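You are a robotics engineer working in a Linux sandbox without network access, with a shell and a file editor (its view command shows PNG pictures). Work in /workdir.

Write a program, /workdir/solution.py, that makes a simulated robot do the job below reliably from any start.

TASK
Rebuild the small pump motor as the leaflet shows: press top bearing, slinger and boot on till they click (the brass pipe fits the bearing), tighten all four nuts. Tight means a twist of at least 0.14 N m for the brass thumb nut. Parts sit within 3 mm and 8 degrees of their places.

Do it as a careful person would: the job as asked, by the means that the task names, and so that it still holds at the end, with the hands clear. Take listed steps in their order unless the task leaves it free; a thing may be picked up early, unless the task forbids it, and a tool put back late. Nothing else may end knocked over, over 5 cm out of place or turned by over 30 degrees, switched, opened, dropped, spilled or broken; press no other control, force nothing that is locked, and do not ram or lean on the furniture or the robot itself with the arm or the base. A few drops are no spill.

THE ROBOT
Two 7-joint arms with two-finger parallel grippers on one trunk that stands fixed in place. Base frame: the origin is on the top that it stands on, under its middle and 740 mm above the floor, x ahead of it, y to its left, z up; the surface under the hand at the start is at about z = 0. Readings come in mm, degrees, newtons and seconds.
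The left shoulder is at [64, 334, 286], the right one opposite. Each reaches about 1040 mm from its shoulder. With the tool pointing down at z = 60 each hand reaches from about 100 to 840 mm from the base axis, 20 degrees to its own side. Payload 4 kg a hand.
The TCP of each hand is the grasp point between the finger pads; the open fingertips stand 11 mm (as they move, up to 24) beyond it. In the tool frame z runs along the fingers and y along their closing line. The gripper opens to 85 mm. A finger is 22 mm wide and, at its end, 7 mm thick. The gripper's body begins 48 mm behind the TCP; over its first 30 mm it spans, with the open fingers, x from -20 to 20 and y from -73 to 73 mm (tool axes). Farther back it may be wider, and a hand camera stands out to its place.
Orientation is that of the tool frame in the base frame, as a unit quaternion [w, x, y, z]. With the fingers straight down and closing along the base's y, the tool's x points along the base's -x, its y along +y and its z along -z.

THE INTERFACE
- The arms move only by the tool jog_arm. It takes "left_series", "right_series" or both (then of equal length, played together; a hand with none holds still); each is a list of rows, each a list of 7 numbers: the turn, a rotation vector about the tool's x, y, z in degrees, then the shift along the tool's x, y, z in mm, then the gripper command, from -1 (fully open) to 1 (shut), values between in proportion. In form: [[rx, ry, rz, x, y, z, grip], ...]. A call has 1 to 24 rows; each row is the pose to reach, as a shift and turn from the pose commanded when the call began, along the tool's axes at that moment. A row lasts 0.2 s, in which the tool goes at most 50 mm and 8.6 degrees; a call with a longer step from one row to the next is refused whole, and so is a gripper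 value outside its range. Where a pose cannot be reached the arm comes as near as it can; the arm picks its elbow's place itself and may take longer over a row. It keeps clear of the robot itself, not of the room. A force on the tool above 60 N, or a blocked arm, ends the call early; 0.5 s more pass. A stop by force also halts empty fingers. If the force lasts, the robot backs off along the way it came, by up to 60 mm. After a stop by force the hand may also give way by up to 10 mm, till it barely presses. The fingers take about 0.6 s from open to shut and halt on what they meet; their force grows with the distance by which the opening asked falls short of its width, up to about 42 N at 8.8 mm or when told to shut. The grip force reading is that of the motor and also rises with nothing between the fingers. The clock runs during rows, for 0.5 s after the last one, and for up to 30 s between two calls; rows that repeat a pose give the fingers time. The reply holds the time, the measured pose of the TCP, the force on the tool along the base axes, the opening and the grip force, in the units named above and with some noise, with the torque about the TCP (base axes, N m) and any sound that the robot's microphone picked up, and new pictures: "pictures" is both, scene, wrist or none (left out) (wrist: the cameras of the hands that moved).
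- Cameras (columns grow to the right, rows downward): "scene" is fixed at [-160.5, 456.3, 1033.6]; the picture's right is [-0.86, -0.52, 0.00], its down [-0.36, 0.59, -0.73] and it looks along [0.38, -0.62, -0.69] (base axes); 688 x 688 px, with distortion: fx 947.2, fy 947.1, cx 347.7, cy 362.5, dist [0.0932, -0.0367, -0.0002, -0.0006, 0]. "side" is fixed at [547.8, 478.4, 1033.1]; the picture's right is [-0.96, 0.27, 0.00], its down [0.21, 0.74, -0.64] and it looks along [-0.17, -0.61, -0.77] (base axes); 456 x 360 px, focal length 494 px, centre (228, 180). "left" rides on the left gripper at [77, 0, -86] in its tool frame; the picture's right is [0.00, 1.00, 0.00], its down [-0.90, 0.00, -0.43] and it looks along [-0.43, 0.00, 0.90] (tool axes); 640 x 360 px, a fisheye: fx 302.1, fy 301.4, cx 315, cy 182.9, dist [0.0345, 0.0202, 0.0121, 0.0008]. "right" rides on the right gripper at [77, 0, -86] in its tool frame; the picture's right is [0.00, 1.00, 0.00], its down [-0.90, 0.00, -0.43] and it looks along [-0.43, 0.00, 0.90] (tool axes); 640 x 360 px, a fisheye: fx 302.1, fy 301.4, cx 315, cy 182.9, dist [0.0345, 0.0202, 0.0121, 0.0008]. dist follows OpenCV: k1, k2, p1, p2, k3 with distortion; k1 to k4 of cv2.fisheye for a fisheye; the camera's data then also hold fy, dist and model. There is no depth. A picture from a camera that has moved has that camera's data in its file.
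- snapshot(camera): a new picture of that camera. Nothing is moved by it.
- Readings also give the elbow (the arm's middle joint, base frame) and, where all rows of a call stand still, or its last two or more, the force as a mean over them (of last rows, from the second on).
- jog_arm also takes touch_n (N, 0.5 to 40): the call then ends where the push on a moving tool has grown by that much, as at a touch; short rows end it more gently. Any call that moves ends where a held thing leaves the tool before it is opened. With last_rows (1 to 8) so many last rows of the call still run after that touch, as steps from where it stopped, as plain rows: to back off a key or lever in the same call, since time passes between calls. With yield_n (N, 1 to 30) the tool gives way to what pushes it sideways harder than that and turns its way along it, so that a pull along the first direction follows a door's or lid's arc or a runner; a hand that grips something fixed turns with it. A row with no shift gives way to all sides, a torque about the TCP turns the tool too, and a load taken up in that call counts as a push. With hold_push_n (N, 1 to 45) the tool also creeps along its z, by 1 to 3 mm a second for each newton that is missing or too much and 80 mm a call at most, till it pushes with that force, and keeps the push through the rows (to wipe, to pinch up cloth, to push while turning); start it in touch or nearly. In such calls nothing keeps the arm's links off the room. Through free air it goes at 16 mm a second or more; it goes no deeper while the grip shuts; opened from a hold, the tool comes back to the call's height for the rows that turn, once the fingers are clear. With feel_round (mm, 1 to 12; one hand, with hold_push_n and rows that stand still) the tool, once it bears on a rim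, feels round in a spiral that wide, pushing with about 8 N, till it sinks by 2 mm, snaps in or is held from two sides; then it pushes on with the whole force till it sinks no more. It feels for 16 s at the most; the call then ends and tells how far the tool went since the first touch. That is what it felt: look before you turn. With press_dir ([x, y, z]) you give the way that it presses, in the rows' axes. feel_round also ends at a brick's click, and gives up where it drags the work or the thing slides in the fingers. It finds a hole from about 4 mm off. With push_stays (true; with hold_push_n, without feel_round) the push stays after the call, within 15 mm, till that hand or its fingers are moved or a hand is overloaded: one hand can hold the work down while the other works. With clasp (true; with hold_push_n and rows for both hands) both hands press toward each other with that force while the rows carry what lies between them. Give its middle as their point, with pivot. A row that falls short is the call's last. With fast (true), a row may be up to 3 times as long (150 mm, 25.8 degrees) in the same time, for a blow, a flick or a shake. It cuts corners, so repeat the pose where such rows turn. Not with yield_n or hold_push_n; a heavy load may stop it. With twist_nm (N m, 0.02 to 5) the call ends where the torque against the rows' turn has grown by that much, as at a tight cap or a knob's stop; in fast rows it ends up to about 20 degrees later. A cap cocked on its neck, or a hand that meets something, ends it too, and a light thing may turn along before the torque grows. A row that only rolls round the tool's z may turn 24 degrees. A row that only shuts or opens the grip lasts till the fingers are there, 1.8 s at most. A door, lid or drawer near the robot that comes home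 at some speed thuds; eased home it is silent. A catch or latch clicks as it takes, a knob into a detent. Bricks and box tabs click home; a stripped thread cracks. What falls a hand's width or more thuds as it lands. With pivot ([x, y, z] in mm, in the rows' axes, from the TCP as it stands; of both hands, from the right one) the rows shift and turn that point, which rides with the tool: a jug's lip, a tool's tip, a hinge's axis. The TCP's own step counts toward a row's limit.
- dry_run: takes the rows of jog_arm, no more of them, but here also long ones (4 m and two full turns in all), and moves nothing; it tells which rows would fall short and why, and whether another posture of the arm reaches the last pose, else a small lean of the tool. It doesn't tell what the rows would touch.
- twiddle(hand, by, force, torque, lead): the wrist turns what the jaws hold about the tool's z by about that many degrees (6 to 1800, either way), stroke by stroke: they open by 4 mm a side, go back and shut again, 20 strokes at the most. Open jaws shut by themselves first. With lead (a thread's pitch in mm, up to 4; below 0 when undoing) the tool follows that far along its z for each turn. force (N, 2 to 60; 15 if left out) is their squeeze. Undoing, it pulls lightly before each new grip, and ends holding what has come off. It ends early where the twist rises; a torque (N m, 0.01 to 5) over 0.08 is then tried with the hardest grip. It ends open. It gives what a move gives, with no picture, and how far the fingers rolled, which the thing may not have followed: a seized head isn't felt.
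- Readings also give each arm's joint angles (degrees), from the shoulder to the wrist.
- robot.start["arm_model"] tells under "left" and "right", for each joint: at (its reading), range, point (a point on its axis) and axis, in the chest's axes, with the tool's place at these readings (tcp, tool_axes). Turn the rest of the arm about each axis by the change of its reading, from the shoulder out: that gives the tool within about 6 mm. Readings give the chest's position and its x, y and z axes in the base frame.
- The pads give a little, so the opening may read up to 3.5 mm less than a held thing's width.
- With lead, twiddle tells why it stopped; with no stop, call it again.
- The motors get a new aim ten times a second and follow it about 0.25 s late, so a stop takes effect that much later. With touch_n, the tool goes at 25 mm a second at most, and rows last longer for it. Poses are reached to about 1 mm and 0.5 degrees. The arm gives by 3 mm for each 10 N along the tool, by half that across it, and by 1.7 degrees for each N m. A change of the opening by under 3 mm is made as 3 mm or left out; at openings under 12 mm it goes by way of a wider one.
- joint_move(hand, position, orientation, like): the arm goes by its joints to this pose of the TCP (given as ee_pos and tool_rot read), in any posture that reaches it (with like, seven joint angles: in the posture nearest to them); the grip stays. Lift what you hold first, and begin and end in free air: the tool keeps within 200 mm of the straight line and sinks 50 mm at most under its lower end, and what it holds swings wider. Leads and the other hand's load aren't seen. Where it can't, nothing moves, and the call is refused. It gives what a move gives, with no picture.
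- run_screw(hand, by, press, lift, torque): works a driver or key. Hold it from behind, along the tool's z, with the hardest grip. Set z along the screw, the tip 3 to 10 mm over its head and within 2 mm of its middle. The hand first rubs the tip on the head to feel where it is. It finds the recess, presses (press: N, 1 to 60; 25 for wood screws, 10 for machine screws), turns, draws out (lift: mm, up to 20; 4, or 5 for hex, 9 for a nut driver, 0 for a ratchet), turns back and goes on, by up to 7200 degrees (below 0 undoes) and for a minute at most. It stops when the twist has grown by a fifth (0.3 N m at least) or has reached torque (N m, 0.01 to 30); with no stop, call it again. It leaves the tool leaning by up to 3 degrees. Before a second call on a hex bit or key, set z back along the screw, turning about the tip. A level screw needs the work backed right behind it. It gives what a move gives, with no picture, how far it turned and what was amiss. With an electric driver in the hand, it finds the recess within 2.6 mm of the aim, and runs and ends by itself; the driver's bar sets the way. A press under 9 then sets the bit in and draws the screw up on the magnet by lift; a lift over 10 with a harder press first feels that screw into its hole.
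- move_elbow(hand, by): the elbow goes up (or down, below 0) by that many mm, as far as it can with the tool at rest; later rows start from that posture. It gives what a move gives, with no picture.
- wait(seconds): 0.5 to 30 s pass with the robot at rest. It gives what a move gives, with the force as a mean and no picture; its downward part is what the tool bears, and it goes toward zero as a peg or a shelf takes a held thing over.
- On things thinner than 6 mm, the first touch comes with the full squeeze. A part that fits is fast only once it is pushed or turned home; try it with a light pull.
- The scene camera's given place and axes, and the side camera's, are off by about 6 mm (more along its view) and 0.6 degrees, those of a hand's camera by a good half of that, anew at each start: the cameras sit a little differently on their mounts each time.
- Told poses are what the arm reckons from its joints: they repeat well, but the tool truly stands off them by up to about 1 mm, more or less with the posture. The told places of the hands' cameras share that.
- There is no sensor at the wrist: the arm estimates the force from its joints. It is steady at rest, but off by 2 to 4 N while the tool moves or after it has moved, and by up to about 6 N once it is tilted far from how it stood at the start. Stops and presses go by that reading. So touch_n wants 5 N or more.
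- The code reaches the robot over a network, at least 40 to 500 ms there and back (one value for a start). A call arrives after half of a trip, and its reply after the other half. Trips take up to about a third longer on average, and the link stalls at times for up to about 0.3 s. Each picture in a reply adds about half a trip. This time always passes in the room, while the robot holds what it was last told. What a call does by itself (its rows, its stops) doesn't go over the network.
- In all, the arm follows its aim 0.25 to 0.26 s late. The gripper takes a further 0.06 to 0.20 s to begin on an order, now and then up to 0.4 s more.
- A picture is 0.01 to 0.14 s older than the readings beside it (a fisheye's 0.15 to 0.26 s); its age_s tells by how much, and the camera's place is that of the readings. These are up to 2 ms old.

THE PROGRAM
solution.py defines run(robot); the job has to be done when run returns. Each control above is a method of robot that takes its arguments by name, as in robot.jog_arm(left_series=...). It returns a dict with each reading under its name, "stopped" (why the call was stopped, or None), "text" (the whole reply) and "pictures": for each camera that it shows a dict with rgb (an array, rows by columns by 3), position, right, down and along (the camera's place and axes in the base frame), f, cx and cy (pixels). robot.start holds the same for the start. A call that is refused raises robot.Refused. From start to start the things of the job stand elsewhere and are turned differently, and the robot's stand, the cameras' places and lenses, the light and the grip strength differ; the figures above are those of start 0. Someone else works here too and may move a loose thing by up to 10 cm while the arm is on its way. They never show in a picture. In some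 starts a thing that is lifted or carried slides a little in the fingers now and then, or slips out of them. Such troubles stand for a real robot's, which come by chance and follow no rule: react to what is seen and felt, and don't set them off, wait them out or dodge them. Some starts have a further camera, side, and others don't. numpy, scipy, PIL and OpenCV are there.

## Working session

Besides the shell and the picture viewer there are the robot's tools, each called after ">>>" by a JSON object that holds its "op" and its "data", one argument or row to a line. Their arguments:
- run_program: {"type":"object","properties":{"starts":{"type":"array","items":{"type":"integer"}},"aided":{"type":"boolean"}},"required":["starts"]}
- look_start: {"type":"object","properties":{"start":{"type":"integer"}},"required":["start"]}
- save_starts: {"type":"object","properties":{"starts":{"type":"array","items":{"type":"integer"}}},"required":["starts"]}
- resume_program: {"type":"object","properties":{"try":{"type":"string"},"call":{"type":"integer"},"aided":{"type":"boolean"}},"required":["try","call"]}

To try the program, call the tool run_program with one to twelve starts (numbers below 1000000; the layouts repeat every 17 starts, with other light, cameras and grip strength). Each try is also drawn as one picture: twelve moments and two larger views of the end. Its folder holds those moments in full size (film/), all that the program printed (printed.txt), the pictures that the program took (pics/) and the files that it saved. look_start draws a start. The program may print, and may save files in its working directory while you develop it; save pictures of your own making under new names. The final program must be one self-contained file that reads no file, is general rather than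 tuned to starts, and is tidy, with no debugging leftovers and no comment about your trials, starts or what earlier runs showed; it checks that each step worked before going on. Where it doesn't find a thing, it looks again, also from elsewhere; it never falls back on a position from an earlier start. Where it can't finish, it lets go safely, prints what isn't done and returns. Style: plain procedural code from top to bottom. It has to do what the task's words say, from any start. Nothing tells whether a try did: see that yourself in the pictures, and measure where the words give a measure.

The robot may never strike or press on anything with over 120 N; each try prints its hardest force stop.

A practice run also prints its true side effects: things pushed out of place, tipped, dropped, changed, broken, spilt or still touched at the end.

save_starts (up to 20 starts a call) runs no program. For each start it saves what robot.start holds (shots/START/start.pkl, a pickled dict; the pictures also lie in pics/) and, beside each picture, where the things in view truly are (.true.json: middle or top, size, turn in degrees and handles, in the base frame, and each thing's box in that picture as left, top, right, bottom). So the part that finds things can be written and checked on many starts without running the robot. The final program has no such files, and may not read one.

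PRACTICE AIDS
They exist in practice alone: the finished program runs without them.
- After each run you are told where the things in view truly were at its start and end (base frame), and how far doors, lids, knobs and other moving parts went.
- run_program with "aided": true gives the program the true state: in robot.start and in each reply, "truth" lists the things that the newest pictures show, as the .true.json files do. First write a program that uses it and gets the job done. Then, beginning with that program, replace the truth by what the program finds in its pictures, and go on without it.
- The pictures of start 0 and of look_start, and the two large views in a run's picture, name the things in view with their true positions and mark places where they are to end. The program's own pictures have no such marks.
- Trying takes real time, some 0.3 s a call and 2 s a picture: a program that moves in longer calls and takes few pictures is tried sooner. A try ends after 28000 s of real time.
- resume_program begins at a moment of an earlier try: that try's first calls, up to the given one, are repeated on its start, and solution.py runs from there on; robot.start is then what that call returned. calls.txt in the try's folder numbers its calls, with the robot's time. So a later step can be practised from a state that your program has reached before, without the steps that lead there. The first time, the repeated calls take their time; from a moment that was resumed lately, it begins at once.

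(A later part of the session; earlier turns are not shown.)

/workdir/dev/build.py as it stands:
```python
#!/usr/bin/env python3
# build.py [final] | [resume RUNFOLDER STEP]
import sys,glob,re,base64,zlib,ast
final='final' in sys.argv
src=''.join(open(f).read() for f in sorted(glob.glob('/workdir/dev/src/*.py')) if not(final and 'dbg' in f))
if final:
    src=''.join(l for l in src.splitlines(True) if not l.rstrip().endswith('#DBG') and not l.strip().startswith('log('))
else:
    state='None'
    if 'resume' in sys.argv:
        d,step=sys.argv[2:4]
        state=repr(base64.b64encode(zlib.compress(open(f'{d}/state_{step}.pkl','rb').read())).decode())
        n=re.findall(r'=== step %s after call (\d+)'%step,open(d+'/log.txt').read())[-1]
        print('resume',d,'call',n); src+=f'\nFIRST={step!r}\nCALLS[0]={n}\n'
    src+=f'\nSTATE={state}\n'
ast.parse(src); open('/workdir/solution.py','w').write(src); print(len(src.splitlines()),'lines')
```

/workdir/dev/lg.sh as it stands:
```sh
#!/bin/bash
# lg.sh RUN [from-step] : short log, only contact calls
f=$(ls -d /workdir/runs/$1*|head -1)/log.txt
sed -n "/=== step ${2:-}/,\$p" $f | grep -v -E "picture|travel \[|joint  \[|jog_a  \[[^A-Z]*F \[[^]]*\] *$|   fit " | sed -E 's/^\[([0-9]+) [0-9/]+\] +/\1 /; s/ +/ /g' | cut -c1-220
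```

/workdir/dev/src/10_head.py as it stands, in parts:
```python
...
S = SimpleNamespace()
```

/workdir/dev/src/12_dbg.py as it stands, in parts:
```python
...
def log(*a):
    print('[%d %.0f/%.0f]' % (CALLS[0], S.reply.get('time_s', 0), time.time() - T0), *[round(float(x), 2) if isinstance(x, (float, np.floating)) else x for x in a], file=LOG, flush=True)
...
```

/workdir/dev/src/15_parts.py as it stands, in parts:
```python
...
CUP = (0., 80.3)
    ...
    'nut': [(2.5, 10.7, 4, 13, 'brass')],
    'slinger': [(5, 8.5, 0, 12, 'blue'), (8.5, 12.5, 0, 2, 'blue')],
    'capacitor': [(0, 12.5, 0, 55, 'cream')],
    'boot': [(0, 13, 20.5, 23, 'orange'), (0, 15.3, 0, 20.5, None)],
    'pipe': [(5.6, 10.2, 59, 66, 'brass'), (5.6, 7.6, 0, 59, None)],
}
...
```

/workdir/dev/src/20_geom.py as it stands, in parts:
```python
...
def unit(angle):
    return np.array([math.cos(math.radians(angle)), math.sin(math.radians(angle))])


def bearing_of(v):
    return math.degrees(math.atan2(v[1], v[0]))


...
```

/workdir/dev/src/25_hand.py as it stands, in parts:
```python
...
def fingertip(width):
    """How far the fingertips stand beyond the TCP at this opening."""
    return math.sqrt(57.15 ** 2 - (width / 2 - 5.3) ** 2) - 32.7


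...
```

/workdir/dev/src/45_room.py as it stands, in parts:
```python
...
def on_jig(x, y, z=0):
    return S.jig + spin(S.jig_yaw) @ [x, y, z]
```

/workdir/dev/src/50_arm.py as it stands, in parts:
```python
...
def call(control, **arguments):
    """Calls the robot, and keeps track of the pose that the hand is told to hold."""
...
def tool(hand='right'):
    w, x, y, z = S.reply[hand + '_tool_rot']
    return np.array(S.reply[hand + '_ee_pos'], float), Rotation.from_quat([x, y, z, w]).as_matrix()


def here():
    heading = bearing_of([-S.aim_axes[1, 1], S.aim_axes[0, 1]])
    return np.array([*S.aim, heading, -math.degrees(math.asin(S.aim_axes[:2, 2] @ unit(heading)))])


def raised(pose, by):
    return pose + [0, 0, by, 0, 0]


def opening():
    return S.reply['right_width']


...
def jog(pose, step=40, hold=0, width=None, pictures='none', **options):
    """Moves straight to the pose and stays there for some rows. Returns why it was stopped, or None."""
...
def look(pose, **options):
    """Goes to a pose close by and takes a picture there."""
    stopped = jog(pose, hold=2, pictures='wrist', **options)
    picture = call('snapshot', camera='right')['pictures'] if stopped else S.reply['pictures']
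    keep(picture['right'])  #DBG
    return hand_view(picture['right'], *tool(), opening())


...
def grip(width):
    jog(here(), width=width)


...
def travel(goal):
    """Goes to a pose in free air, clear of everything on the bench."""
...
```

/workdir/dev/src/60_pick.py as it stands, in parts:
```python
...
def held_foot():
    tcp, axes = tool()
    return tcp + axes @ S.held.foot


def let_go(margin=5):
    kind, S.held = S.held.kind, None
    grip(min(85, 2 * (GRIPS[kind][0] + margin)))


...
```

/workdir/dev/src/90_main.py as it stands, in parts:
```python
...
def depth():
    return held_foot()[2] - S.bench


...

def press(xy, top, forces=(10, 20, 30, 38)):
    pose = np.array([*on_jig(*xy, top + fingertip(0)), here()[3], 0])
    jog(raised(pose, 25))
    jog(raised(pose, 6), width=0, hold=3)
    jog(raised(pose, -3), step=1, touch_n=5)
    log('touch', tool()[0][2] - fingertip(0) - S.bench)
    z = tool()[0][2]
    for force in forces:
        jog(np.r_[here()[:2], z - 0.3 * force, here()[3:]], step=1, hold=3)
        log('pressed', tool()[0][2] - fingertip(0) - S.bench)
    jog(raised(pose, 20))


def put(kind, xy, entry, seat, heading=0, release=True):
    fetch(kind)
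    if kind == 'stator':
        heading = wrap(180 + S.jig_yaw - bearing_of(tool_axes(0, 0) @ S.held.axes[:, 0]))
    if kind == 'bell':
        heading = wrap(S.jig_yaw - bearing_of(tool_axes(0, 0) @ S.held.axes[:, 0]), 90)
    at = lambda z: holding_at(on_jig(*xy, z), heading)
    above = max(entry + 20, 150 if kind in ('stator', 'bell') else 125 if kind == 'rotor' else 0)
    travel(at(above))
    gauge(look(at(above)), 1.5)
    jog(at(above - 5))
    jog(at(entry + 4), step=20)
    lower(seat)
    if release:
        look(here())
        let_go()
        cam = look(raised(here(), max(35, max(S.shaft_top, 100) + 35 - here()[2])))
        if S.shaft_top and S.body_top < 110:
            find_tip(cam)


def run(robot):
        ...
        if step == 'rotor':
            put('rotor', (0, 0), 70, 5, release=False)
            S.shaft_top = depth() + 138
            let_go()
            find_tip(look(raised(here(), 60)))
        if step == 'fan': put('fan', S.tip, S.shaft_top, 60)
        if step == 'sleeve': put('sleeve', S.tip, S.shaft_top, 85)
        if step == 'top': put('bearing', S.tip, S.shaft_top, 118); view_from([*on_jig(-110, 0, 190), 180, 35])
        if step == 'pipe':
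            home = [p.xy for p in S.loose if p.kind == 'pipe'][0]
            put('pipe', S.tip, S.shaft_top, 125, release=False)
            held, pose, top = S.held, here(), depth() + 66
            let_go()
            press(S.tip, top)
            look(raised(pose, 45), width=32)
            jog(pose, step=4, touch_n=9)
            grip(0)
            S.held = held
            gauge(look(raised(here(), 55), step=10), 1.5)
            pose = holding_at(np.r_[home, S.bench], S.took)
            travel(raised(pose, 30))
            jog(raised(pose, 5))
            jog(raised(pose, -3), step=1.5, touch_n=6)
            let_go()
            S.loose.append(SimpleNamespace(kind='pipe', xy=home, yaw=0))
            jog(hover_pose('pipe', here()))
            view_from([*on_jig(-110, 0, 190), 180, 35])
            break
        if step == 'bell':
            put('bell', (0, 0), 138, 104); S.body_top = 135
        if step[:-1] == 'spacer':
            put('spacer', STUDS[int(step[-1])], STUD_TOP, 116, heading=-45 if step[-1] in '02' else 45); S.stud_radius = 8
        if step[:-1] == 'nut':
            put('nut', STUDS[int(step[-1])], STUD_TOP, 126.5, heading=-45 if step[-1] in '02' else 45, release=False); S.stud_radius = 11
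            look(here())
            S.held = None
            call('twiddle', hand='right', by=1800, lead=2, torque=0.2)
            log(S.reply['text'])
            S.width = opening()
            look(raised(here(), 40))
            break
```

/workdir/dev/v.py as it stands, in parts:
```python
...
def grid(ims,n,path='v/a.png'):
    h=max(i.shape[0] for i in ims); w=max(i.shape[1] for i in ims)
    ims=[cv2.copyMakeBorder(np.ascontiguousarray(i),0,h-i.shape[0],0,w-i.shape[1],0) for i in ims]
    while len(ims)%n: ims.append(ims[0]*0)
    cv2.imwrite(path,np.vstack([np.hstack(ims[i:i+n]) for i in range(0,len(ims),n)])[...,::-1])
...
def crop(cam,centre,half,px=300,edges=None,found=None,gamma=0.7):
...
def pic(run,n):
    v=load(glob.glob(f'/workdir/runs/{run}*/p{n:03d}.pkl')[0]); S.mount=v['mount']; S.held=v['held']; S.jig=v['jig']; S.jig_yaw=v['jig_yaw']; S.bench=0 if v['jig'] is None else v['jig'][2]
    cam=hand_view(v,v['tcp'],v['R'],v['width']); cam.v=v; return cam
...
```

View /workdir/v/a.png

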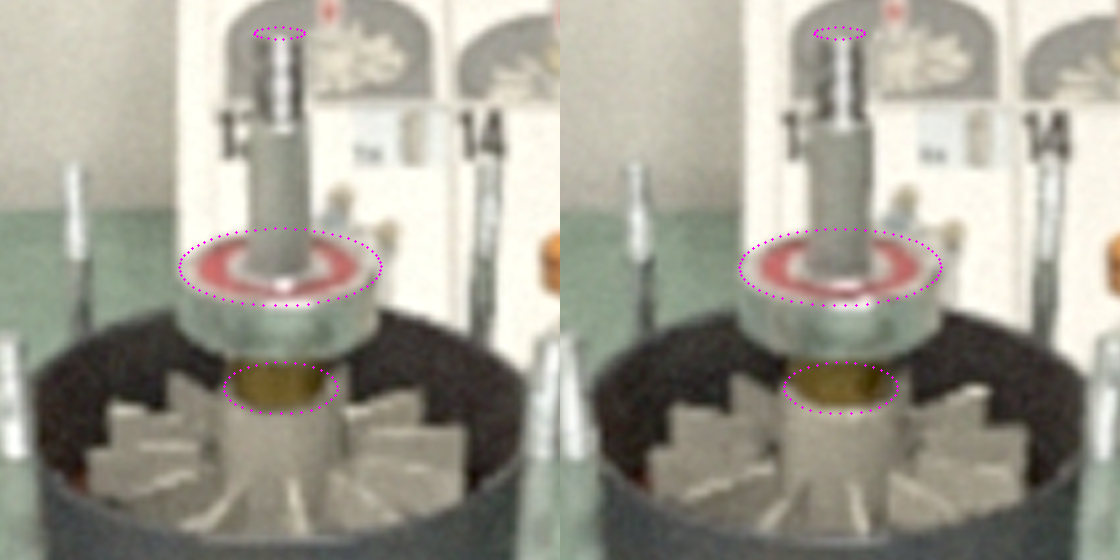

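```bash
cd /workdir && cat > solution.py <<'E'
def run(robot):
    print(robot.start['text']); print([k for k in robot.start])
    for i in range(6):
        r=robot.jog_arm(right_series=[[0,0,0,0,0,1,1],[0,0,0,0,0,2,1],[0,0,0,0,0,2,1],[0,0,0,0,0,2,1]],pictures='none')
        new=[k for k in r if k not in robot.start]
        print(r['right_ee_pos'],r['right_ft_force'],new,[r[k] for k in new])
        if i==3: print(r['text'])
E
```

```text
(no output)
```

>>> {"op": "resume_program", "data": {
  "try": "013_start9",
  "call": 193
}}

```text
start 9: the program ran to its end; ended at 461 s after 6 calls; force stops 0; side effects: cm pipe is still touched; picture: runs/014_start9/film.png
truly, at the start (base frame, mm): wave spring middle [329.0, 178.0, 4.0], turned -3.0 degrees; small ball bearing middle [463.0, -384.0, 5.0], turned -80.0 degrees; small stator middle [252.0, -181.0, 40.0], turned -92.0 degrees; small rotor middle [170.0, -175.0, 69.0], turned -71.0 degrees; cooling fan middle [490.0, -266.0, 14.0], turned 2.0 degrees; brass shaft sleeve middle [283.0, 197.0, 6.0], turned 160.0 degrees; small end bell middle [212.0, -327.0, 16.0], turned 139.0 degrees; stud spacer middle [327.0, -115.0, 5.0], turned 111.0 degrees; stud spacer middle [478.0, 90.0, 5.0], turned -12.0 degrees; stud spacer middle [155.0, 165.0, 5.0], turned 87.0 degrees; stud spacer middle [395.0, 173.0, 5.0], turned -177.0 degrees; small capacitor middle [288.0, 14.0, 32.0], turned 172.0 degrees; small ball bearing middle [109.0, -110.0, 5.0], turned 170.0 degrees; brass thumb nut middle [231.0, -82.0, 7.0], turned 46.0 degrees; brass thumb nut middle [334.0, -238.0, 7.0], turned 8.0 degrees; brass thumb nut middle [273.0, -83.0, 7.0], turned -3.0 degrees
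truly, at the end (base frame, mm): small ball bearing middle [380.0, 69.0, 120.0], turned -162.0 degrees; small stator middle [380.0, 69.0, 62.0], turned -89.0 degrees; cooling fan middle [380.0, 68.0, 90.0], turned 38.0 degrees; small end bell middle [212.0, -327.0, 16.0], turned 139.0 degrees; stud spacer middle [327.0, -115.0, 5.0], turned 111.0 degrees; stud spacer middle [478.0, 90.0, 5.0], turned -12.0 degrees; stud spacer middle [155.0, 165.0, 5.0], turned 87.0 degrees; stud spacer middle [395.0, 173.0, 5.0], turned -177.0 degrees; small capacitor middle [288.0, 14.0, 32.0], turned 172.0 degrees; brass thumb nut middle [231.0, -82.0, 7.0], turned 46.0 degrees; brass thumb nut middle [334.0, -238.0, 7.0], turned 8.0 degrees; brass thumb nut middle [273.0, -83.0, 7.0], turned -3.0 degrees; brass thumb nut middle [203.0, -4.0, 7.0], turned 29.0 degrees; water slinger middle [180.0, 220.0, 6.0], turned 49.0 degrees; capacitor boot middle [290.0, 89.0, 11.0], turned 105.0 degrees; brass drift pipe middle [380.0, 68.0, 156.0], turned -19.0 degrees
time_s: 451.6
left_ee_pos: [328.9, 484.6, 380.4]
left_tool_rot: [0.001, 0.0, 1.0, 0.0]
left_ft_force: [0.6, 0.0, -0.3]
left_mean force: [0.62, 0.06, -0.25]
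left_ft_torque: [0.07, 0.06, 0.18]
left_width: 85.3
left_grip_force: 0.2
left_joint angles: [-88.5, 42.1, -116.3, 92.3, 38.6, 105.4, 156.8]
left_elbow: [53.1, 608.2, 602.0]
right_ee_pos: [379.9, 66.9, 221.6]
right_tool_rot: [0.001, 1.0, -0.001, 0.002]
right_ft_force: [-0.8, 0.2, 0.9]
right_mean force: [-0.69, 0.35, 0.79]
right_ft_torque: [0.0, -0.06, -0.02]
right_width: 0.0
right_grip_force: 28.8
right_joint angles: [50.7, 31.1, -0.6, 80.4, 0.5, 68.5, -51.5]
right_elbow: [202.2, -165.0, 646.1]
right joints allow a turn about the tool's z of: [170.0, -270.0]
chest position: [-0.2, 0.1, 285.8]
chest axes: [[1.0, 0.0, 0.0], [0.0, 1.0, 0.0], [0.0, 0.0, 1.0]]
['stopped', 'text', 'time_s', 'left_ee_pos', 'left_tool_rot', 'left_ft_force', 'left_mean force', 'left_ft_torque', 'left_width', 'left_grip_force', 'left_joint angles', 'left_elbow', 'right_ee_pos', 'right_tool_rot', 'right_ft_force', 'right_mean force', 'right_ft_torque', 'right_width', 'right_grip_force', 'right_joint angles', 'right_elbow', "right joints allow a turn about the tool's z of", 'chest position', 'chest axes', 'pictures', 'arm_model']
[380.0, 66.8, 219.7] [-1.7, 1.0, 2.2] [] []
[379.8, 67.0, 217.8] [-1.9, 0.7, 2.9] [] []
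[380.2, 67.1, 215.4] [-1.0, 1.2, 2.5] [] []
[380.1, 67.4, 213.3] [-0.3, 0.3, 1.1] [] []
time_s: 457.8
left_ee_pos: [328.9, 484.6, 380.4]
left_tool_rot: [0.001, 0.0, 1.0, 0.0]
left_ft_force: [0.7, -0.1, -0.2]
left_mean force: [0.66, 0.07, -0.28]
left_ft_torque: [0.08, 0.08, 0.19]
left_width: 85.3
left_grip_force: 0.1
left_joint angles: [-88.5, 42.1, -116.3, 92.3, 38.6, 105.4, 156.8]
left_elbow: [53.1, 608.2, 602.0]
right_ee_pos: [380.1, 67.4, 213.3]
right_tool_rot: [0.001, 1.0, -0.001, 0.002]
right_ft_force: [-0.3, 0.3, 1.1]
right_mean force: [-0.25, 0.35, 1.06]
right_ft_torque: [-0.03, -0.09, -0.02]
right_width: 0.0
right_grip_force: 28.7
right_joint angles: [50.7, 31.6, -0.6, 81.2, 0.6, 67.2, -51.6]
right_elbow: [203.9, -163.1, 644.0]
right joints allow a turn about the tool's z of: [170.0, -270.0]
chest position: [-0.2, 0.1, 285.8]
chest axes: [[1.0, 0.0, 0.0], [0.0, 1.0, 0.0], [0.0, 0.0, 1.0]]
[379.8, 67.4, 212.9] [-0.4, 0.6, 4.6] [] []
[380.1, 67.8, 212.9] [-0.7, 0.2, 6.3] [] []
```

```bash
cd /workdir && cat > solution.py <<'E'
def run(robot):
    def show(r):
        new=[k for k in r if k not in robot.start and k!='truth']
        print(r['right_ee_pos'],r['right_ft_force'],new,[r[k] for k in new],r['stopped'],len(r['text'].splitlines()))
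    show(robot.jog_arm(right_series=[[0,0,0,0,0,2*i,1] for i in range(1,6)],pictures='none'))
    for i in range(6):
        show(robot.jog_arm(right_series=[[0,0,0,0,0,1,1],[0,0,0,0,0,2,1],[0,0,0,0,0,2,1],[0,0,0,0,0,2,1]],pictures='none'))
    show(robot.wait(seconds=2))
    show(robot.jog_arm(right_series=[[0,0,0,0,0,-5*i,1] for i in range(1,9)],pictures='none'))
    r=robot.jog_arm(right_series=[[0,0,0,-30,0,0,-1]]*4,pictures='wrist')
    for t in r['truth']:
        if any(w in t['name'] for w in ('pipe','slinger','boot','jig','bearing','rotor','sleeve')): print(t)
    print([t['name'] for t in r['truth']])
E
```

```text
(no output)
```

>>> {"op": "resume_program", "data": {
  "try": "013_start9",
  "call": 193,
  "aided": true
}}

```text
start 9: the program ran to its end; ended at 470 s after 10 calls; force stops 0; side effects: none; picture: runs/015_start9/film.png
truly, at the start (base frame, mm): wave spring middle [329.0, 178.0, 4.0], turned -3.0 degrees; small ball bearing middle [463.0, -384.0, 5.0], turned -80.0 degrees; small stator middle [252.0, -181.0, 40.0], turned -92.0 degrees; small rotor middle [170.0, -175.0, 69.0], turned -71.0 degrees; cooling fan middle [490.0, -266.0, 14.0], turned 2.0 degrees; brass shaft sleeve middle [283.0, 197.0, 6.0], turned 160.0 degrees; small end bell middle [212.0, -327.0, 16.0], turned 139.0 degrees; stud spacer middle [327.0, -115.0, 5.0], turned 111.0 degrees; stud spacer middle [478.0, 90.0, 5.0], turned -12.0 degrees; stud spacer middle [155.0, 165.0, 5.0], turned 87.0 degrees; stud spacer middle [395.0, 173.0, 5.0], turned -177.0 degrees; small capacitor middle [288.0, 14.0, 32.0], turned 172.0 degrees; small ball bearing middle [109.0, -110.0, 5.0], turned 170.0 degrees; brass thumb nut middle [231.0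, -82.0, 7.0], turned 46.0 degrees; brass thumb nut middle [334.0, -238.0, 7.0], turned 8.0 degrees; brass thumb nut middle [273.0, -83.0, 7.0], turned -3.0 degrees
truly, at the end (base frame, mm): small ball bearing middle [380.0, 68.0, 120.0], turned -162.0 degrees; small stator middle [380.0, 69.0, 62.0], turned -89.0 degrees; cooling fan middle [380.0, 68.0, 89.0], turned 38.0 degrees; brass shaft sleeve middle [380.0, 68.0, 109.0], turned 154.0 degrees; small end bell middle [212.0, -327.0, 16.0], turned 139.0 degrees; stud spacer middle [327.0, -115.0, 5.0], turned 111.0 degrees; stud spacer middle [478.0, 90.0, 5.0], turned -12.0 degrees; stud spacer middle [155.0, 165.0, 5.0], turned 87.0 degrees; stud spacer middle [395.0, 173.0, 5.0], turned -177.0 degrees; small capacitor middle [288.0, 14.0, 32.0], turned 172.0 degrees; brass thumb nut middle [231.0, -82.0, 7.0], turned 46.0 degrees; brass thumb nut middle [334.0, -238.0, 7.0], turned 8.0 degrees; brass thumb nut middle [273.0, -83.0, 7.0], turned -3.0 degrees; brass thumb nut middle [203.0, -4.0, 7.0], turned 29.0 degrees; water slinger middle [180.0, 220.0, 6.0], turned 49.0 degrees; capacitor boot middle [290.0, 89.0, 11.0], turned 105.0 degrees
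[380.1, 67.4, 212.8] [-1.0, -1.5, 4.8] [] [] None 20
[380.3, 67.8, 212.8] [-1.0, -1.4, 6.9] [] [] None 22
[380.0, 67.8, 212.8] [-0.4, -1.1, 9.7] [] [] None 22
[379.9, 68.3, 212.9] [-1.3, -1.3, 12.5] [] [] None 22
[380.2, 68.6, 212.9] [-1.5, -0.3, 16.9] [] [] None 22
[381.1, 68.8, 212.8] [-1.9, 0.4, 18.8] [] [] None 22
[381.4, 69.2, 212.9] [-2.2, 0.1, 22.3] [] [] None 22
[381.4, 69.2, 212.9] [-2.3, 0.1, 22.2] [] [] None 21
[379.6, 67.3, 239.3] [-1.5, 1.8, -0.1] [] [] None 20
{'name': 'small ball bearing', 'centre': [380.0, 68.0, 120.0], 'size': [30.0, 30.0, 9.0], 'yaw': -162.0, 'tilt': 0, 'foot_top_z': [115.0, 124.0]}
{'name': 'brass shaft sleeve', 'centre': [380.0, 68.0, 109.0], 'size': [16.0, 16.0, 12.0], 'yaw': 154.0, 'tilt': 0, 'foot_top_z': [103.0, 115.0]}
{'name': 'water slinger', 'centre': [180.0, 220.0, 6.0], 'size': [25.0, 25.0, 11.0], 'yaw': 49.0, 'tilt': 0, 'foot_top_z': [0.0, 11.0]}
{'name': 'capacitor boot', 'centre': [290.0, 89.0, 11.0], 'size': [31.0, 31.0, 22.0], 'yaw': 105.0, 'tilt': 0, 'foot_top_z': [0.0, 22.0]}
['small ball bearing', 'small stator', 'cooling fan', 'brass shaft sleeve', 'small end bell', 'stud spacer', 'stud spacer', 'stud spacer', 'stud spacer', 'small capacitor', 'brass thumb nut', 'brass thumb nut', 'brass thumb nut', 'brass thumb nut', 'water slinger', 'capacitor boot']
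```

```bash
cd /workdir && python3 -c "
import cv2,glob,numpy as np
fs=['runs/002_start0/pics/007_right.png','runs/002_start0/pics/009_right.png']
ims=[cv2.resize(cv2.imread(f)[::-1,::-1][30:330],None,fx=2,fy=2,interpolation=cv2.INTER_CUBIC) for f in fs]
cv2.imwrite('v/a.png',np.vstack(ims))
"
```

```text
(no output)
```

View /workdir/v/a.png

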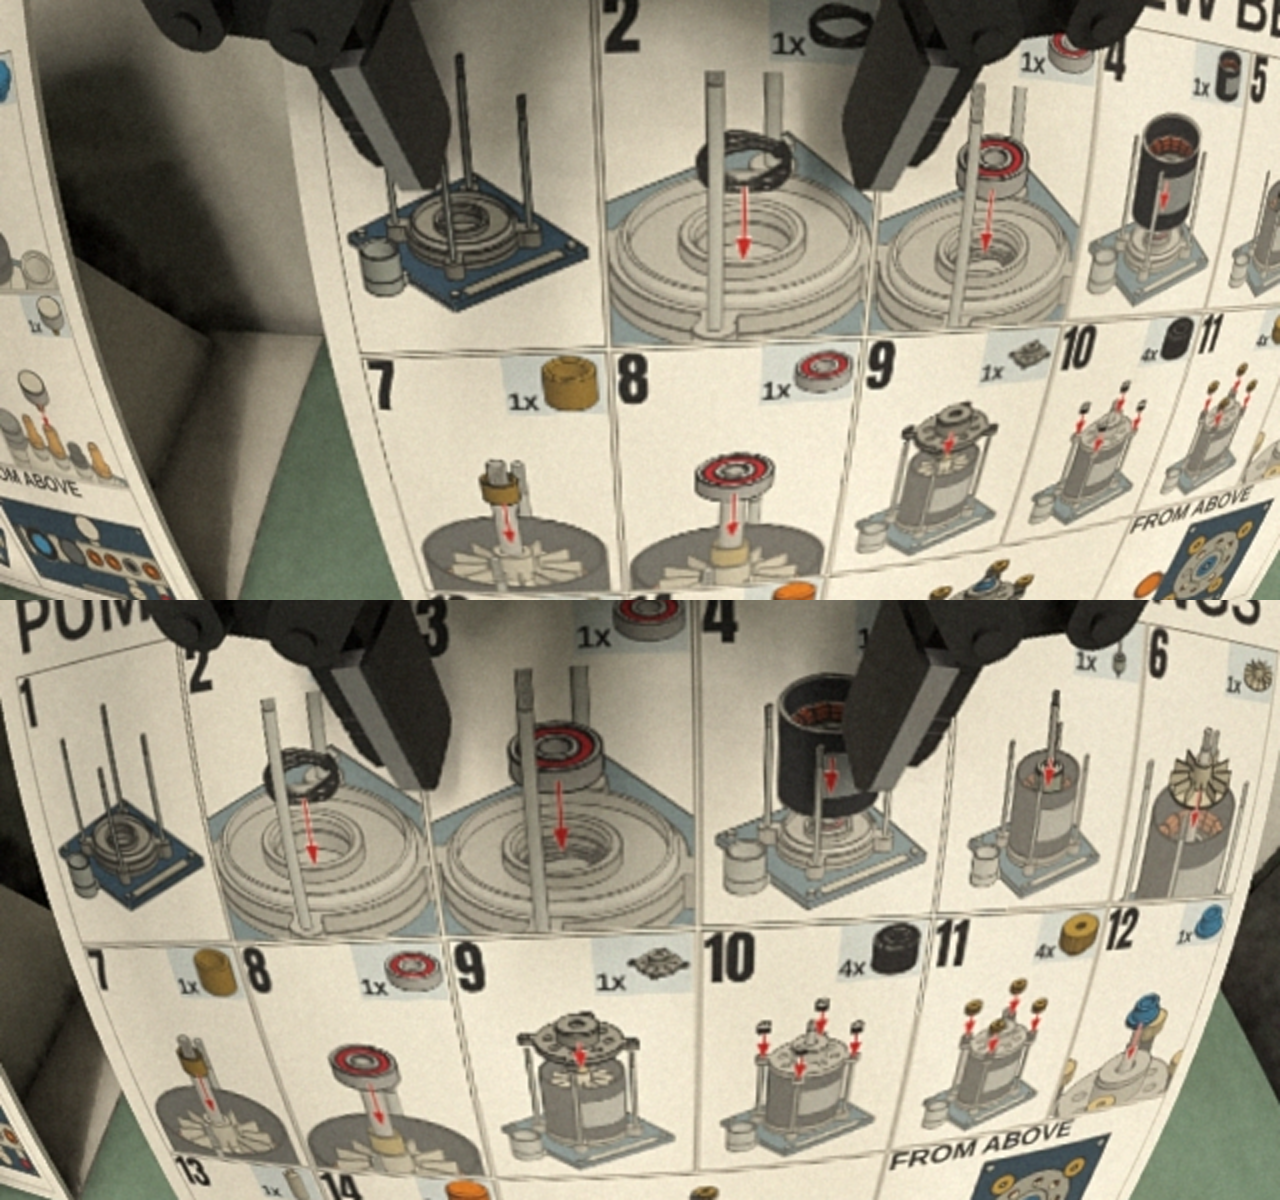

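```bash
cd /workdir && cat > solution.py <<'E'
def run(robot):
    def show(r):
        new=[k for k in r if k not in robot.start and k!='truth']
        print(r['right_ee_pos'],r['right_ft_force'],new,[r[k] for k in new],r['stopped'],len(r['text'].splitlines()))
    show(robot.jog_arm(right_series=[[0,0,0,0,0,2*i,1] for i in range(1,6)],pictures='none'))
    for i in range(8):
        show(robot.jog_arm(right_series=[[0,0,0,-0.075*d,0.15*d,d,1] for d in (1,2,3,4,4,4,4)],pictures='none'))
    show(robot.wait(seconds=2))
    show(robot.jog_arm(right_series=[[0,0,0,0.075*min(d,32),-0.15*min(d,32),-d,1] for d in range(5,60,5)],pictures='none'))
E
```

```text
(no output)
```

>>> {"op": "resume_program", "data": {
  "try": "013_start9",
  "call": 193
}}

```text
start 9: the program ran to its end; ended at 476 s after 11 calls; force stops 0; side effects: none; picture: runs/016_start9/film.png
truly, at the start (base frame, mm): wave spring middle [329.0, 178.0, 4.0], turned -3.0 degrees; small ball bearing middle [463.0, -384.0, 5.0], turned -80.0 degrees; small stator middle [252.0, -181.0, 40.0], turned -92.0 degrees; small rotor middle [170.0, -175.0, 69.0], turned -71.0 degrees; cooling fan middle [490.0, -266.0, 14.0], turned 2.0 degrees; brass shaft sleeve middle [283.0, 197.0, 6.0], turned 160.0 degrees; small end bell middle [212.0, -327.0, 16.0], turned 139.0 degrees; stud spacer middle [327.0, -115.0, 5.0], turned 111.0 degrees; stud spacer middle [478.0, 90.0, 5.0], turned -12.0 degrees; stud spacer middle [155.0, 165.0, 5.0], turned 87.0 degrees; stud spacer middle [395.0, 173.0, 5.0], turned -177.0 degrees; small capacitor middle [288.0, 14.0, 32.0], turned 172.0 degrees; small ball bearing middle [109.0, -110.0, 5.0], turned 170.0 degrees; brass thumb nut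 middle [231.0, -82.0, 7.0], turned 46.0 degrees; brass thumb nut middle [334.0, -238.0, 7.0], turned 8.0 degrees; brass thumb nut middle [273.0, -83.0, 7.0], turned -3.0 degrees
truly, at the end (base frame, mm): small ball bearing middle [380.0, 69.0, 120.0], turned -162.0 degrees; small stator middle [380.0, 69.0, 62.0], turned -89.0 degrees; cooling fan middle [380.0, 68.0, 89.0], turned 38.0 degrees; brass shaft sleeve middle [380.0, 69.0, 109.0], turned 154.0 degrees; small end bell middle [212.0, -327.0, 16.0], turned 139.0 degrees; stud spacer middle [327.0, -115.0, 5.0], turned 111.0 degrees; stud spacer middle [478.0, 90.0, 5.0], turned -12.0 degrees; stud spacer middle [155.0, 165.0, 5.0], turned 87.0 degrees; stud spacer middle [395.0, 173.0, 5.0], turned -177.0 degrees; small capacitor middle [288.0, 14.0, 32.0], turned 172.0 degrees; brass thumb nut middle [231.0, -82.0, 7.0], turned 46.0 degrees; brass thumb nut middle [334.0, -238.0, 7.0], turned 8.0 degrees; brass thumb nut middle [273.0, -83.0, 7.0], turned -3.0 degrees; brass thumb nut middle [203.0, -4.0, 7.0], turned 29.0 degrees; water slinger middle [180.0, 220.0, 6.0], turned 49.0 degrees; capacitor boot middle [290.0, 89.0, 11.0], turned 105.0 degrees
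[380.1, 67.4, 212.8] [-1.0, -1.5, 4.8] [] [] None 20
[379.8, 67.4, 212.8] [-0.2, -1.7, 10.1] [] [] None 22
[380.2, 67.1, 212.7] [-1.0, -1.6, 16.9] [] [] None 22
[380.0, 67.1, 212.7] [-0.4, -1.5, 22.9] [] [] None 22
[380.2, 67.4, 212.7] [-2.0, -1.8, 28.9] [] [] None 22
[380.0, 67.5, 212.6] [-2.9, -1.8, 34.9] [] [] None 22
[380.4, 67.4, 212.6] [-3.9, -1.9, 41.0] [] [] None 22
[380.6, 67.7, 212.6] [-4.1, -1.8, 46.9] [] [] None 22
[380.5, 68.3, 212.6] [-4.5, -2.6, 52.4] [] [] None 22
[380.5, 68.3, 212.6] [-4.7, -2.6, 52.5] [] [] None 21
[379.5, 66.8, 234.8] [-0.6, 1.0, -0.6] [] [] None 20
```

```bash
cd /workdir && python3 - <<'E'
p='dev/src/90_main.py'; s=open(p).read()
a=s.index("def press("); b=s.index("def put(")
s=s[:a]+'''def push(forces):
    z, way = here()[2], unit(bearing_of(here()[:2] - S.base) + 10)
    for force in forces:
        d = 0.6 * force
        rows = [[0, 0, 0, *((np.r_[-0.16 * way, -1] * min(k, d)) @ S.aim_axes).tolist(), float(np.clip(1 - S.width / 42.5, -1, 1))] for k in np.arange(1, d + 3)]
        call('jog_arm', right_series=rows, pictures='none')


def press(xy, top):
    pose = np.array([*on_jig(*xy, top + fingertip(0)), here()[3], 0])
    jog(raised(pose, 25))
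    jog(raised(pose, 6), width=0, hold=3)
    jog(raised(pose, -8), step=1, touch_n=5)
    log('touch', tool()[0][2] - fingertip(0) - S.bench)
    push([6] * 6)
    log('pressed', tool()[0][2] - fingertip(0) - S.bench)
    jog(raised(here(), 50), step=5)


'''+s[b:]
a=s.index("        if step == 'pipe':"); b=s.index("        if step == 'bell':")
s=s[:a]+'''        if step == 'pipe':
            pose = np.array([*on_jig(0, 0, 118 + fingertip(30)), 0, 0])
            travel(raised(pose, 60))
            jog(raised(pose, 30), width=42)
            jog(pose, step=4, touch_n=8)
            grip(0)
            look(here())
            look(raised(pose, 5), step=1)
            jog(raised(pose, -1), step=1, touch_n=6)
            grip(42)
            jog(raised(pose, 60))
'''+s[b:]
s=s.replace("""            log(S.reply['text'])
            S.width = opening()
            look(raised(here(), 40))
            break
""","""            S.width = opening()
            look(raised(here(), 40))
        if step == 'slinger':
            put('slinger', (0, 0), S.shaft_top, 135, release=False)
            push([5] * 5)
            log('foot', held_foot() - S.jig)
            look(here())
            let_go()
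            look(raised(here(), 50), step=5)
        if step == 'capacitor':
            put('capacitor', CUP, 32, 6, heading=90); S.cup_top = 75
        if step == 'boot':
            put('boot', CUP, 72, 50, heading=90, release=False)
            top = depth() + 22
            let_go()
            press(CUP, top)
            look(here())
""")
open(p,'w').write(s)
p='dev/src/15_parts.py'; s=open(p).read()
s=s.replace("'slinger': [(5, 8.5, 0, 12, 'blue')","'slinger': [(5, 8.5, 0, 11.4, 'blue')").replace("[(0, 13, 20.5, 23, 'orange'), (0, 15.3, 0, 20.5, None)]","[(0, 13, 20, 22.4, 'orange'), (0, 15.3, 0, 20, None)]").replace("[(5.6, 10.2, 59, 66, 'brass'), (5.6, 7.6, 0, 59, None)]","[(5.6, 10.4, 58, 64, 'brass'), (5.6, 7.6, 0, 58, None)]")
open(p,'w').write(s)
E
python3 dev/build.py resume runs/013_start9 pipe; sed -i 's/^CALLS\[0\]=.*/CALLS[0]=213/' solution.py
```

```text
resume runs/013_start9 call 174
1194 lines
```

>>> {"op": "resume_program", "data": {
  "try": "013_start9",
  "call": 213
}}

```text
start 9: the program crashed; ended at 639 s after 77 calls; force stops 0; side effects: cm spacer3 is still touched; picture: runs/017_start9/film.png
truly, at the start (base frame, mm): wave spring middle [329.0, 178.0, 4.0], turned -3.0 degrees; small ball bearing middle [463.0, -384.0, 5.0], turned -80.0 degrees; small stator middle [252.0, -181.0, 40.0], turned -92.0 degrees; small rotor middle [170.0, -175.0, 69.0], turned -71.0 degrees; cooling fan middle [490.0, -266.0, 14.0], turned 2.0 degrees; brass shaft sleeve middle [283.0, 197.0, 6.0], turned 160.0 degrees; small end bell middle [212.0, -327.0, 16.0], turned 139.0 degrees; stud spacer middle [327.0, -115.0, 5.0], turned 111.0 degrees; stud spacer middle [478.0, 90.0, 5.0], turned -12.0 degrees; stud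 spacer middle [155.0, 165.0, 5.0], turned 87.0 degrees; stud spacer middle [395.0, 173.0, 5.0], turned -177.0 degrees; small capacitor middle [288.0, 14.0, 32.0], turned 172.0 degrees; small ball bearing middle [109.0, -110.0, 5.0], turned 170.0 degrees; brass thumb nut middle [231.0, -82.0, 7.0], turned 46.0 degrees; brass thumb nut middle [334.0, -238.0, 7.0], turned 8.0 degrees; brass thumb nut middle [273.0, -83.0, 7.0], turned -3.0 degrees
truly, at the end (base frame, mm): small ball bearing middle [380.0, 68.0, 120.0], turned -163.0 degrees; small stator middle [380.0, 69.0, 62.0], turned -89.0 degrees; small rotor middle [380.0, 68.0, 91.0], turned -64.0 degrees; cooling fan middle [380.0, 68.0, 90.0], turned 38.0 degrees; brass shaft sleeve middle [380.0, 68.0, 110.0], turned 154.0 degrees; small end bell middle [380.0, 68.0, 114.0], turned 90.0 degrees; stud spacer middle [327.0, -115.0, 5.0], turned 111.0 degrees; stud spacer middle [416.0, 103.0, 115.0], turned -65.0 degrees; stud spacer middle [155.0, 165.0, 5.0], turned 87.0 degrees; stud spacer middle [395.0, 172.0, 5.0], turned -177.0 degrees; small capacitor middle [288.0, 14.0, 32.0], turned 172.0 degrees; brass thumb nut middle [231.0, -82.0, 7.0], turned 46.0 degrees; brass thumb nut middle [334.0, -238.0, 7.0], turned 8.0 degrees; brass thumb nut middle [273.0, -83.0, 7.0], turned -3.0 degrees; brass thumb nut middle [203.0, -4.0, 7.0], turned 29.0 degrees; water slinger middle [180.0, 220.0, 6.0], turned 49.0 degrees
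Traceback (most recent call last):
  File "solution.py", line 1167, in run
    put('spacer', STUDS[int(step[-1])], STUD_TOP, 116, heading=-45 if step[-1] in '02' else 45); S.stud_radius = 8
    ~~~^^^^^^^^^^^^^^^^^^^^^^^^^^^^^^^^^^^^^^^^^^^^^^^^^^^^^^^^^^^^^^^^^^^^^^^^^^^^^^^^^^^^^^^^
  File "solution.py", line 1110, in put
    fetch(kind)
    ~~~~~^^^^^^
  File "solution.py", line 1053, in fetch
    take(part, headings)
    ~~~~^^^^^^^^^^^^^^^^
  File "solution.py", line 990, in take
    S.loose.remove(part)
    ~~~~~~~~~~~~~~^^^^^^
ValueError: The truth value of an array with more than one element is ambiguous. Use a.any() or a.all()
```

```bash
cd /workdir && sed -n '/^\[21[7-9]/,/step bell/p' runs/017_start9/log.txt | sed -E 's/^\[([0-9]+) [0-9/]+\] +/\1 /; s/ +/ /g' | cut -c1-200; dev/lg.sh 017 bell; cat > /tmp/b.py <<'E'
exec(open('dev/v.py').read())
ims=[]
for n in (1,2):
    cam=pic('017_start9',n); ims.append(crop(cam,cam.tcp+cam.tool@[0,0,35],50,400))
cam=pic('017_start9',int(sys.argv[1])); ims.append(crop(cam,on_jig(0,0,120),70,400))
grid(ims,3)
E
python3 /tmp/b.py $(grep "picture.*spacer0" runs/017_start9/log.txt | tail -1 | awk '{print $4}')
```

```text
217 jog_a [380.4 66.6 141.6 0. -0. ] w 30.0 F [0.1 0.6 4.1] 
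218 jog_a [380.3 66.6 141.6 0. -0. ] w 30.0 F [0. 0.6 4. ] 
218 picture 1 pipe
219 jog_a [380.3 67.3 146.4 0. -0. ] w 30.0 F [-1.8 0.8 0.5] 
219 picture 2 pipe
220 jog_a {'touch_n': 6} [380.5 67.3 141.4 0. -0. ] w 30.0 F [-0.6 0.1 4.9] 
221 jog_a [380.2 67.2 140.4 0. -0. ] w 42.4 F [-0.8 0. 2.2] 
222 jog_a [380. 66.8 201.5 0. -0. ] w 42.4 F [-0.1 0.2 0.9] 
222 === step bell after call 222
222 === step bell after call 222
222 take bell [ 214.3 -326.2 42.9 30. 20. ] 52
225 pinpoint bell [0.7 0. ] 0.33 (0.58, 0.57, 1)
227 jog_a {'touch_n': 9} [ 214.8 -326.2 42.9 30. 20. ] w 52.5 F [-0.6 1.6 0.7] 
228 gauge bell 0.41 [0.07, 0.62, -0.1, -0.0] 0.64
229 set aside bell [ 421.2 -110.4 42.9 59.5 20. ]
234 jog_a {'touch_n': 6} [ 421.5 -110.4 43.4 59.5 20. ] w 39.9 F [-1.4 1.9 2.1] stopped in row 5 : TOUCH
236 take bell [ 420.6 -113.2 42.5 60. 0. ] 52
238 pinpoint bell [-0.7 -0.7] 0.36 (0.59, 0.61, 1)
240 jog_a {'touch_n': 9} [ 420.3 -113.6 42.1 60. -0. ] w 53.1 F [-1. 1. 1.6] 
241 gauge bell 0.44 [0.67, 0.45, -0.07, -0.0] 0.56
246 gauge bell 0.41 [0.57, 0.27, -0.97, 0.0] 0.62
249 jog_a {'touch_n': 7} [379.9 67.6 154. -18.6 -0. ] w 39.9 F [-0.8 2.2 1. ] 
250 jog_a {'touch_n': 5} [379.7 67.7 144.7 -18.6 -0. ] w 39.9 F [-0.6 -1.1 1.8] 
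250 foot [ -0.1 -0.2 103.1]
253 tip [-0.12, 0.12, -0.01] 0.63 0.47
253 === step spacer0 after call 253
253 take spacer [480. 88.9 27.5 20. 10. ] 26
258 pinpoint spacer [0. 0.7] 0.51 (0.61, 0.84, 1)
260 jog_a {'touch_n': 9} [479.7 88.8 26.9 20. 10. ] w 26.0 F [-0.5 0. 2.2] 
261 gauge spacer 0.57 [-1.11, 0.53, -0.02, 0.0] 0.5
262 set aside spacer [423.1 -72. 27.5 10.5 10. ]
266 jog_a {'touch_n': 6} [423.5 -72. 27.4 10.5 10. ] w 13.7 F [-1.7 -1.2 5.7] 
268 take spacer [420.8 -73.1 26.9 0. 0. ] 26
270 pinpoint spacer [0.7 0. ] 0.38 (0.72, 0.54, 1)
272 jog_a {'touch_n': 9} [420.5 -73.2 27.1 0. -0. ] w 26.9 F [-1.3 0. 2.6] 
273 gauge spacer 0.72 [0.17, 0.59, 0.01, 0.0] 0.54
277 gauge spacer 0.66 [0.14, -0.04, 0.12, 0.0] 0.47
280 jog_a {'touch_n': 7} [415.3 102.9 152.1 -45. 0. ] w 14.1 F [-0.6 -0.6 3.3] 
281 jog_a {'touch_n': 5} [415.7 103.3 143.1 -45. 0. ] w 14.1 F [-0.7 1.3 1.3] 
281 foot [ 35.6 35.5 115.6]
284 === step spacer1 after call 284
284 take spacer [396.3 171.7 26.9 45. 0. ] 26
287 pinpoint spacer [-0.7 0.7] 0.44 (0.61, 0.72, 1)
289 jog_a {'touch_n': 9} [395.1 171.7 27. 45. -0. ] w 24.4 F [-2.2 0.2 2.3] 
```

View /workdir/v/a.png

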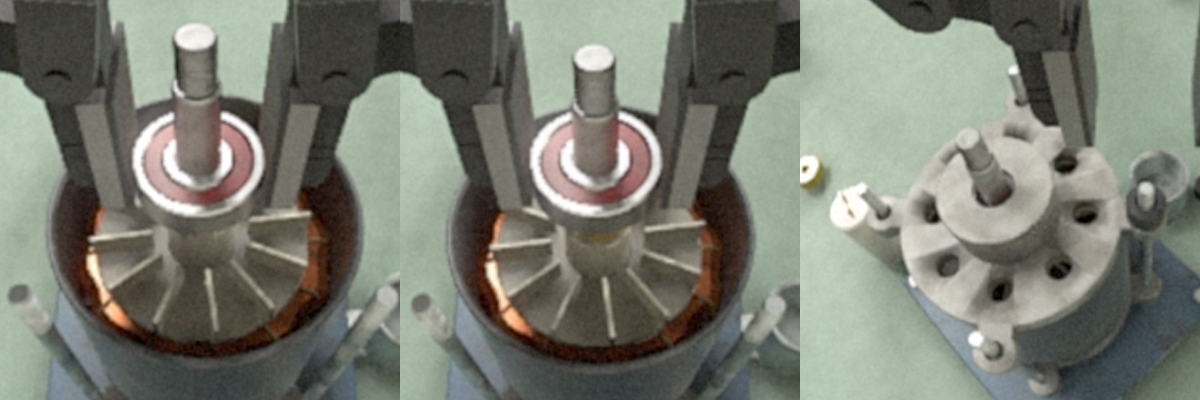

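```bash
cd /workdir && sed -i 's/    S.loose.remove(part)/    S.loose = [p for p in S.loose if p is not part]/' dev/src/60_pick.py && sed -i "s/STUD_TOP, 116, heading/STUD_TOP, 111, heading/" dev/src/90_main.py && python3 dev/build.py resume runs/017_start9 spacer1
```

```text
resume runs/017_start9 call 284
1194 lines
```

>>> {"op": "resume_program", "data": {
  "try": "017_start9",
  "call": 284
}}

```text
start 9: the program ran to its end; ended at 1279 s after 199 calls; force stops 0; side effects: none; picture: runs/018_start9/film.png
truly, at the start (base frame, mm): wave spring middle [329.0, 178.0, 4.0], turned -3.0 degrees; small ball bearing middle [463.0, -384.0, 5.0], turned -80.0 degrees; small stator middle [252.0, -181.0, 40.0], turned -92.0 degrees; small rotor middle [170.0, -175.0, 69.0], turned -71.0 degrees; cooling fan middle [490.0, -266.0, 14.0], turned 2.0 degrees; brass shaft sleeve middle [283.0, 197.0, 6.0], turned 160.0 degrees; small end bell middle [212.0, -327.0, 16.0], turned 139.0 degrees; stud spacer middle [327.0, -115.0, 5.0], turned 111.0 degrees; stud spacer middle [478.0, 90.0, 5.0], turned -12.0 degrees; stud spacer middle [155.0, 165.0, 5.0], turned 87.0 degrees; stud spacer middle [395.0, 173.0, 5.0], turned -177.0 degrees; small capacitor middle [288.0, 14.0, 32.0], turned 172.0 degrees; small ball bearing middle [109.0, -110.0, 5.0], turned 170.0 degrees; brass thumb nut middle [231.0, -82.0, 7.0], turned 46.0 degrees; brass thumb nut middle [334.0, -238.0, 7.0], turned 8.0 degrees; brass thumb nut middle [273.0, -83.0, 7.0], turned -3.0 degrees
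truly, at the end (base frame, mm): small ball bearing middle [380.0, 68.0, 120.0], turned -163.0 degrees; small stator middle [380.0, 69.0, 62.0], turned -89.0 degrees; small rotor middle [380.0, 68.0, 91.0], turned -64.0 degrees; cooling fan middle [380.0, 68.0, 90.0], turned 38.0 degrees; brass shaft sleeve middle [380.0, 68.0, 110.0], turned 154.0 degrees; small end bell middle [380.0, 68.0, 114.0], turned 90.0 degrees; stud spacer middle [344.0, 32.0, 115.0], turned 71.0 degrees; stud spacer middle [416.0, 103.0, 115.0], turned -66.0 degrees; stud spacer middle [345.0, 103.0, 115.0], turned 77.0 degrees; stud spacer middle [415.0, 33.0, 115.0], turned -177.0 degrees; small capacitor middle [380.0, 148.0, 44.0], turned 70.0 degrees; brass thumb nut middle [345.0, 33.0, 130.0], turned -106.0 degrees; brass thumb nut middle [345.0, 103.0, 129.0], turned -131.0 degrees; brass thumb nut middle [415.0, 103.0, 130.0], turned -139.0 degrees; brass thumb nut middle [415.0, 33.0, 129.0], turned -111.0 degrees; water slinger middle [380.0, 68.0, 136.0], turned 48.0 degrees
```

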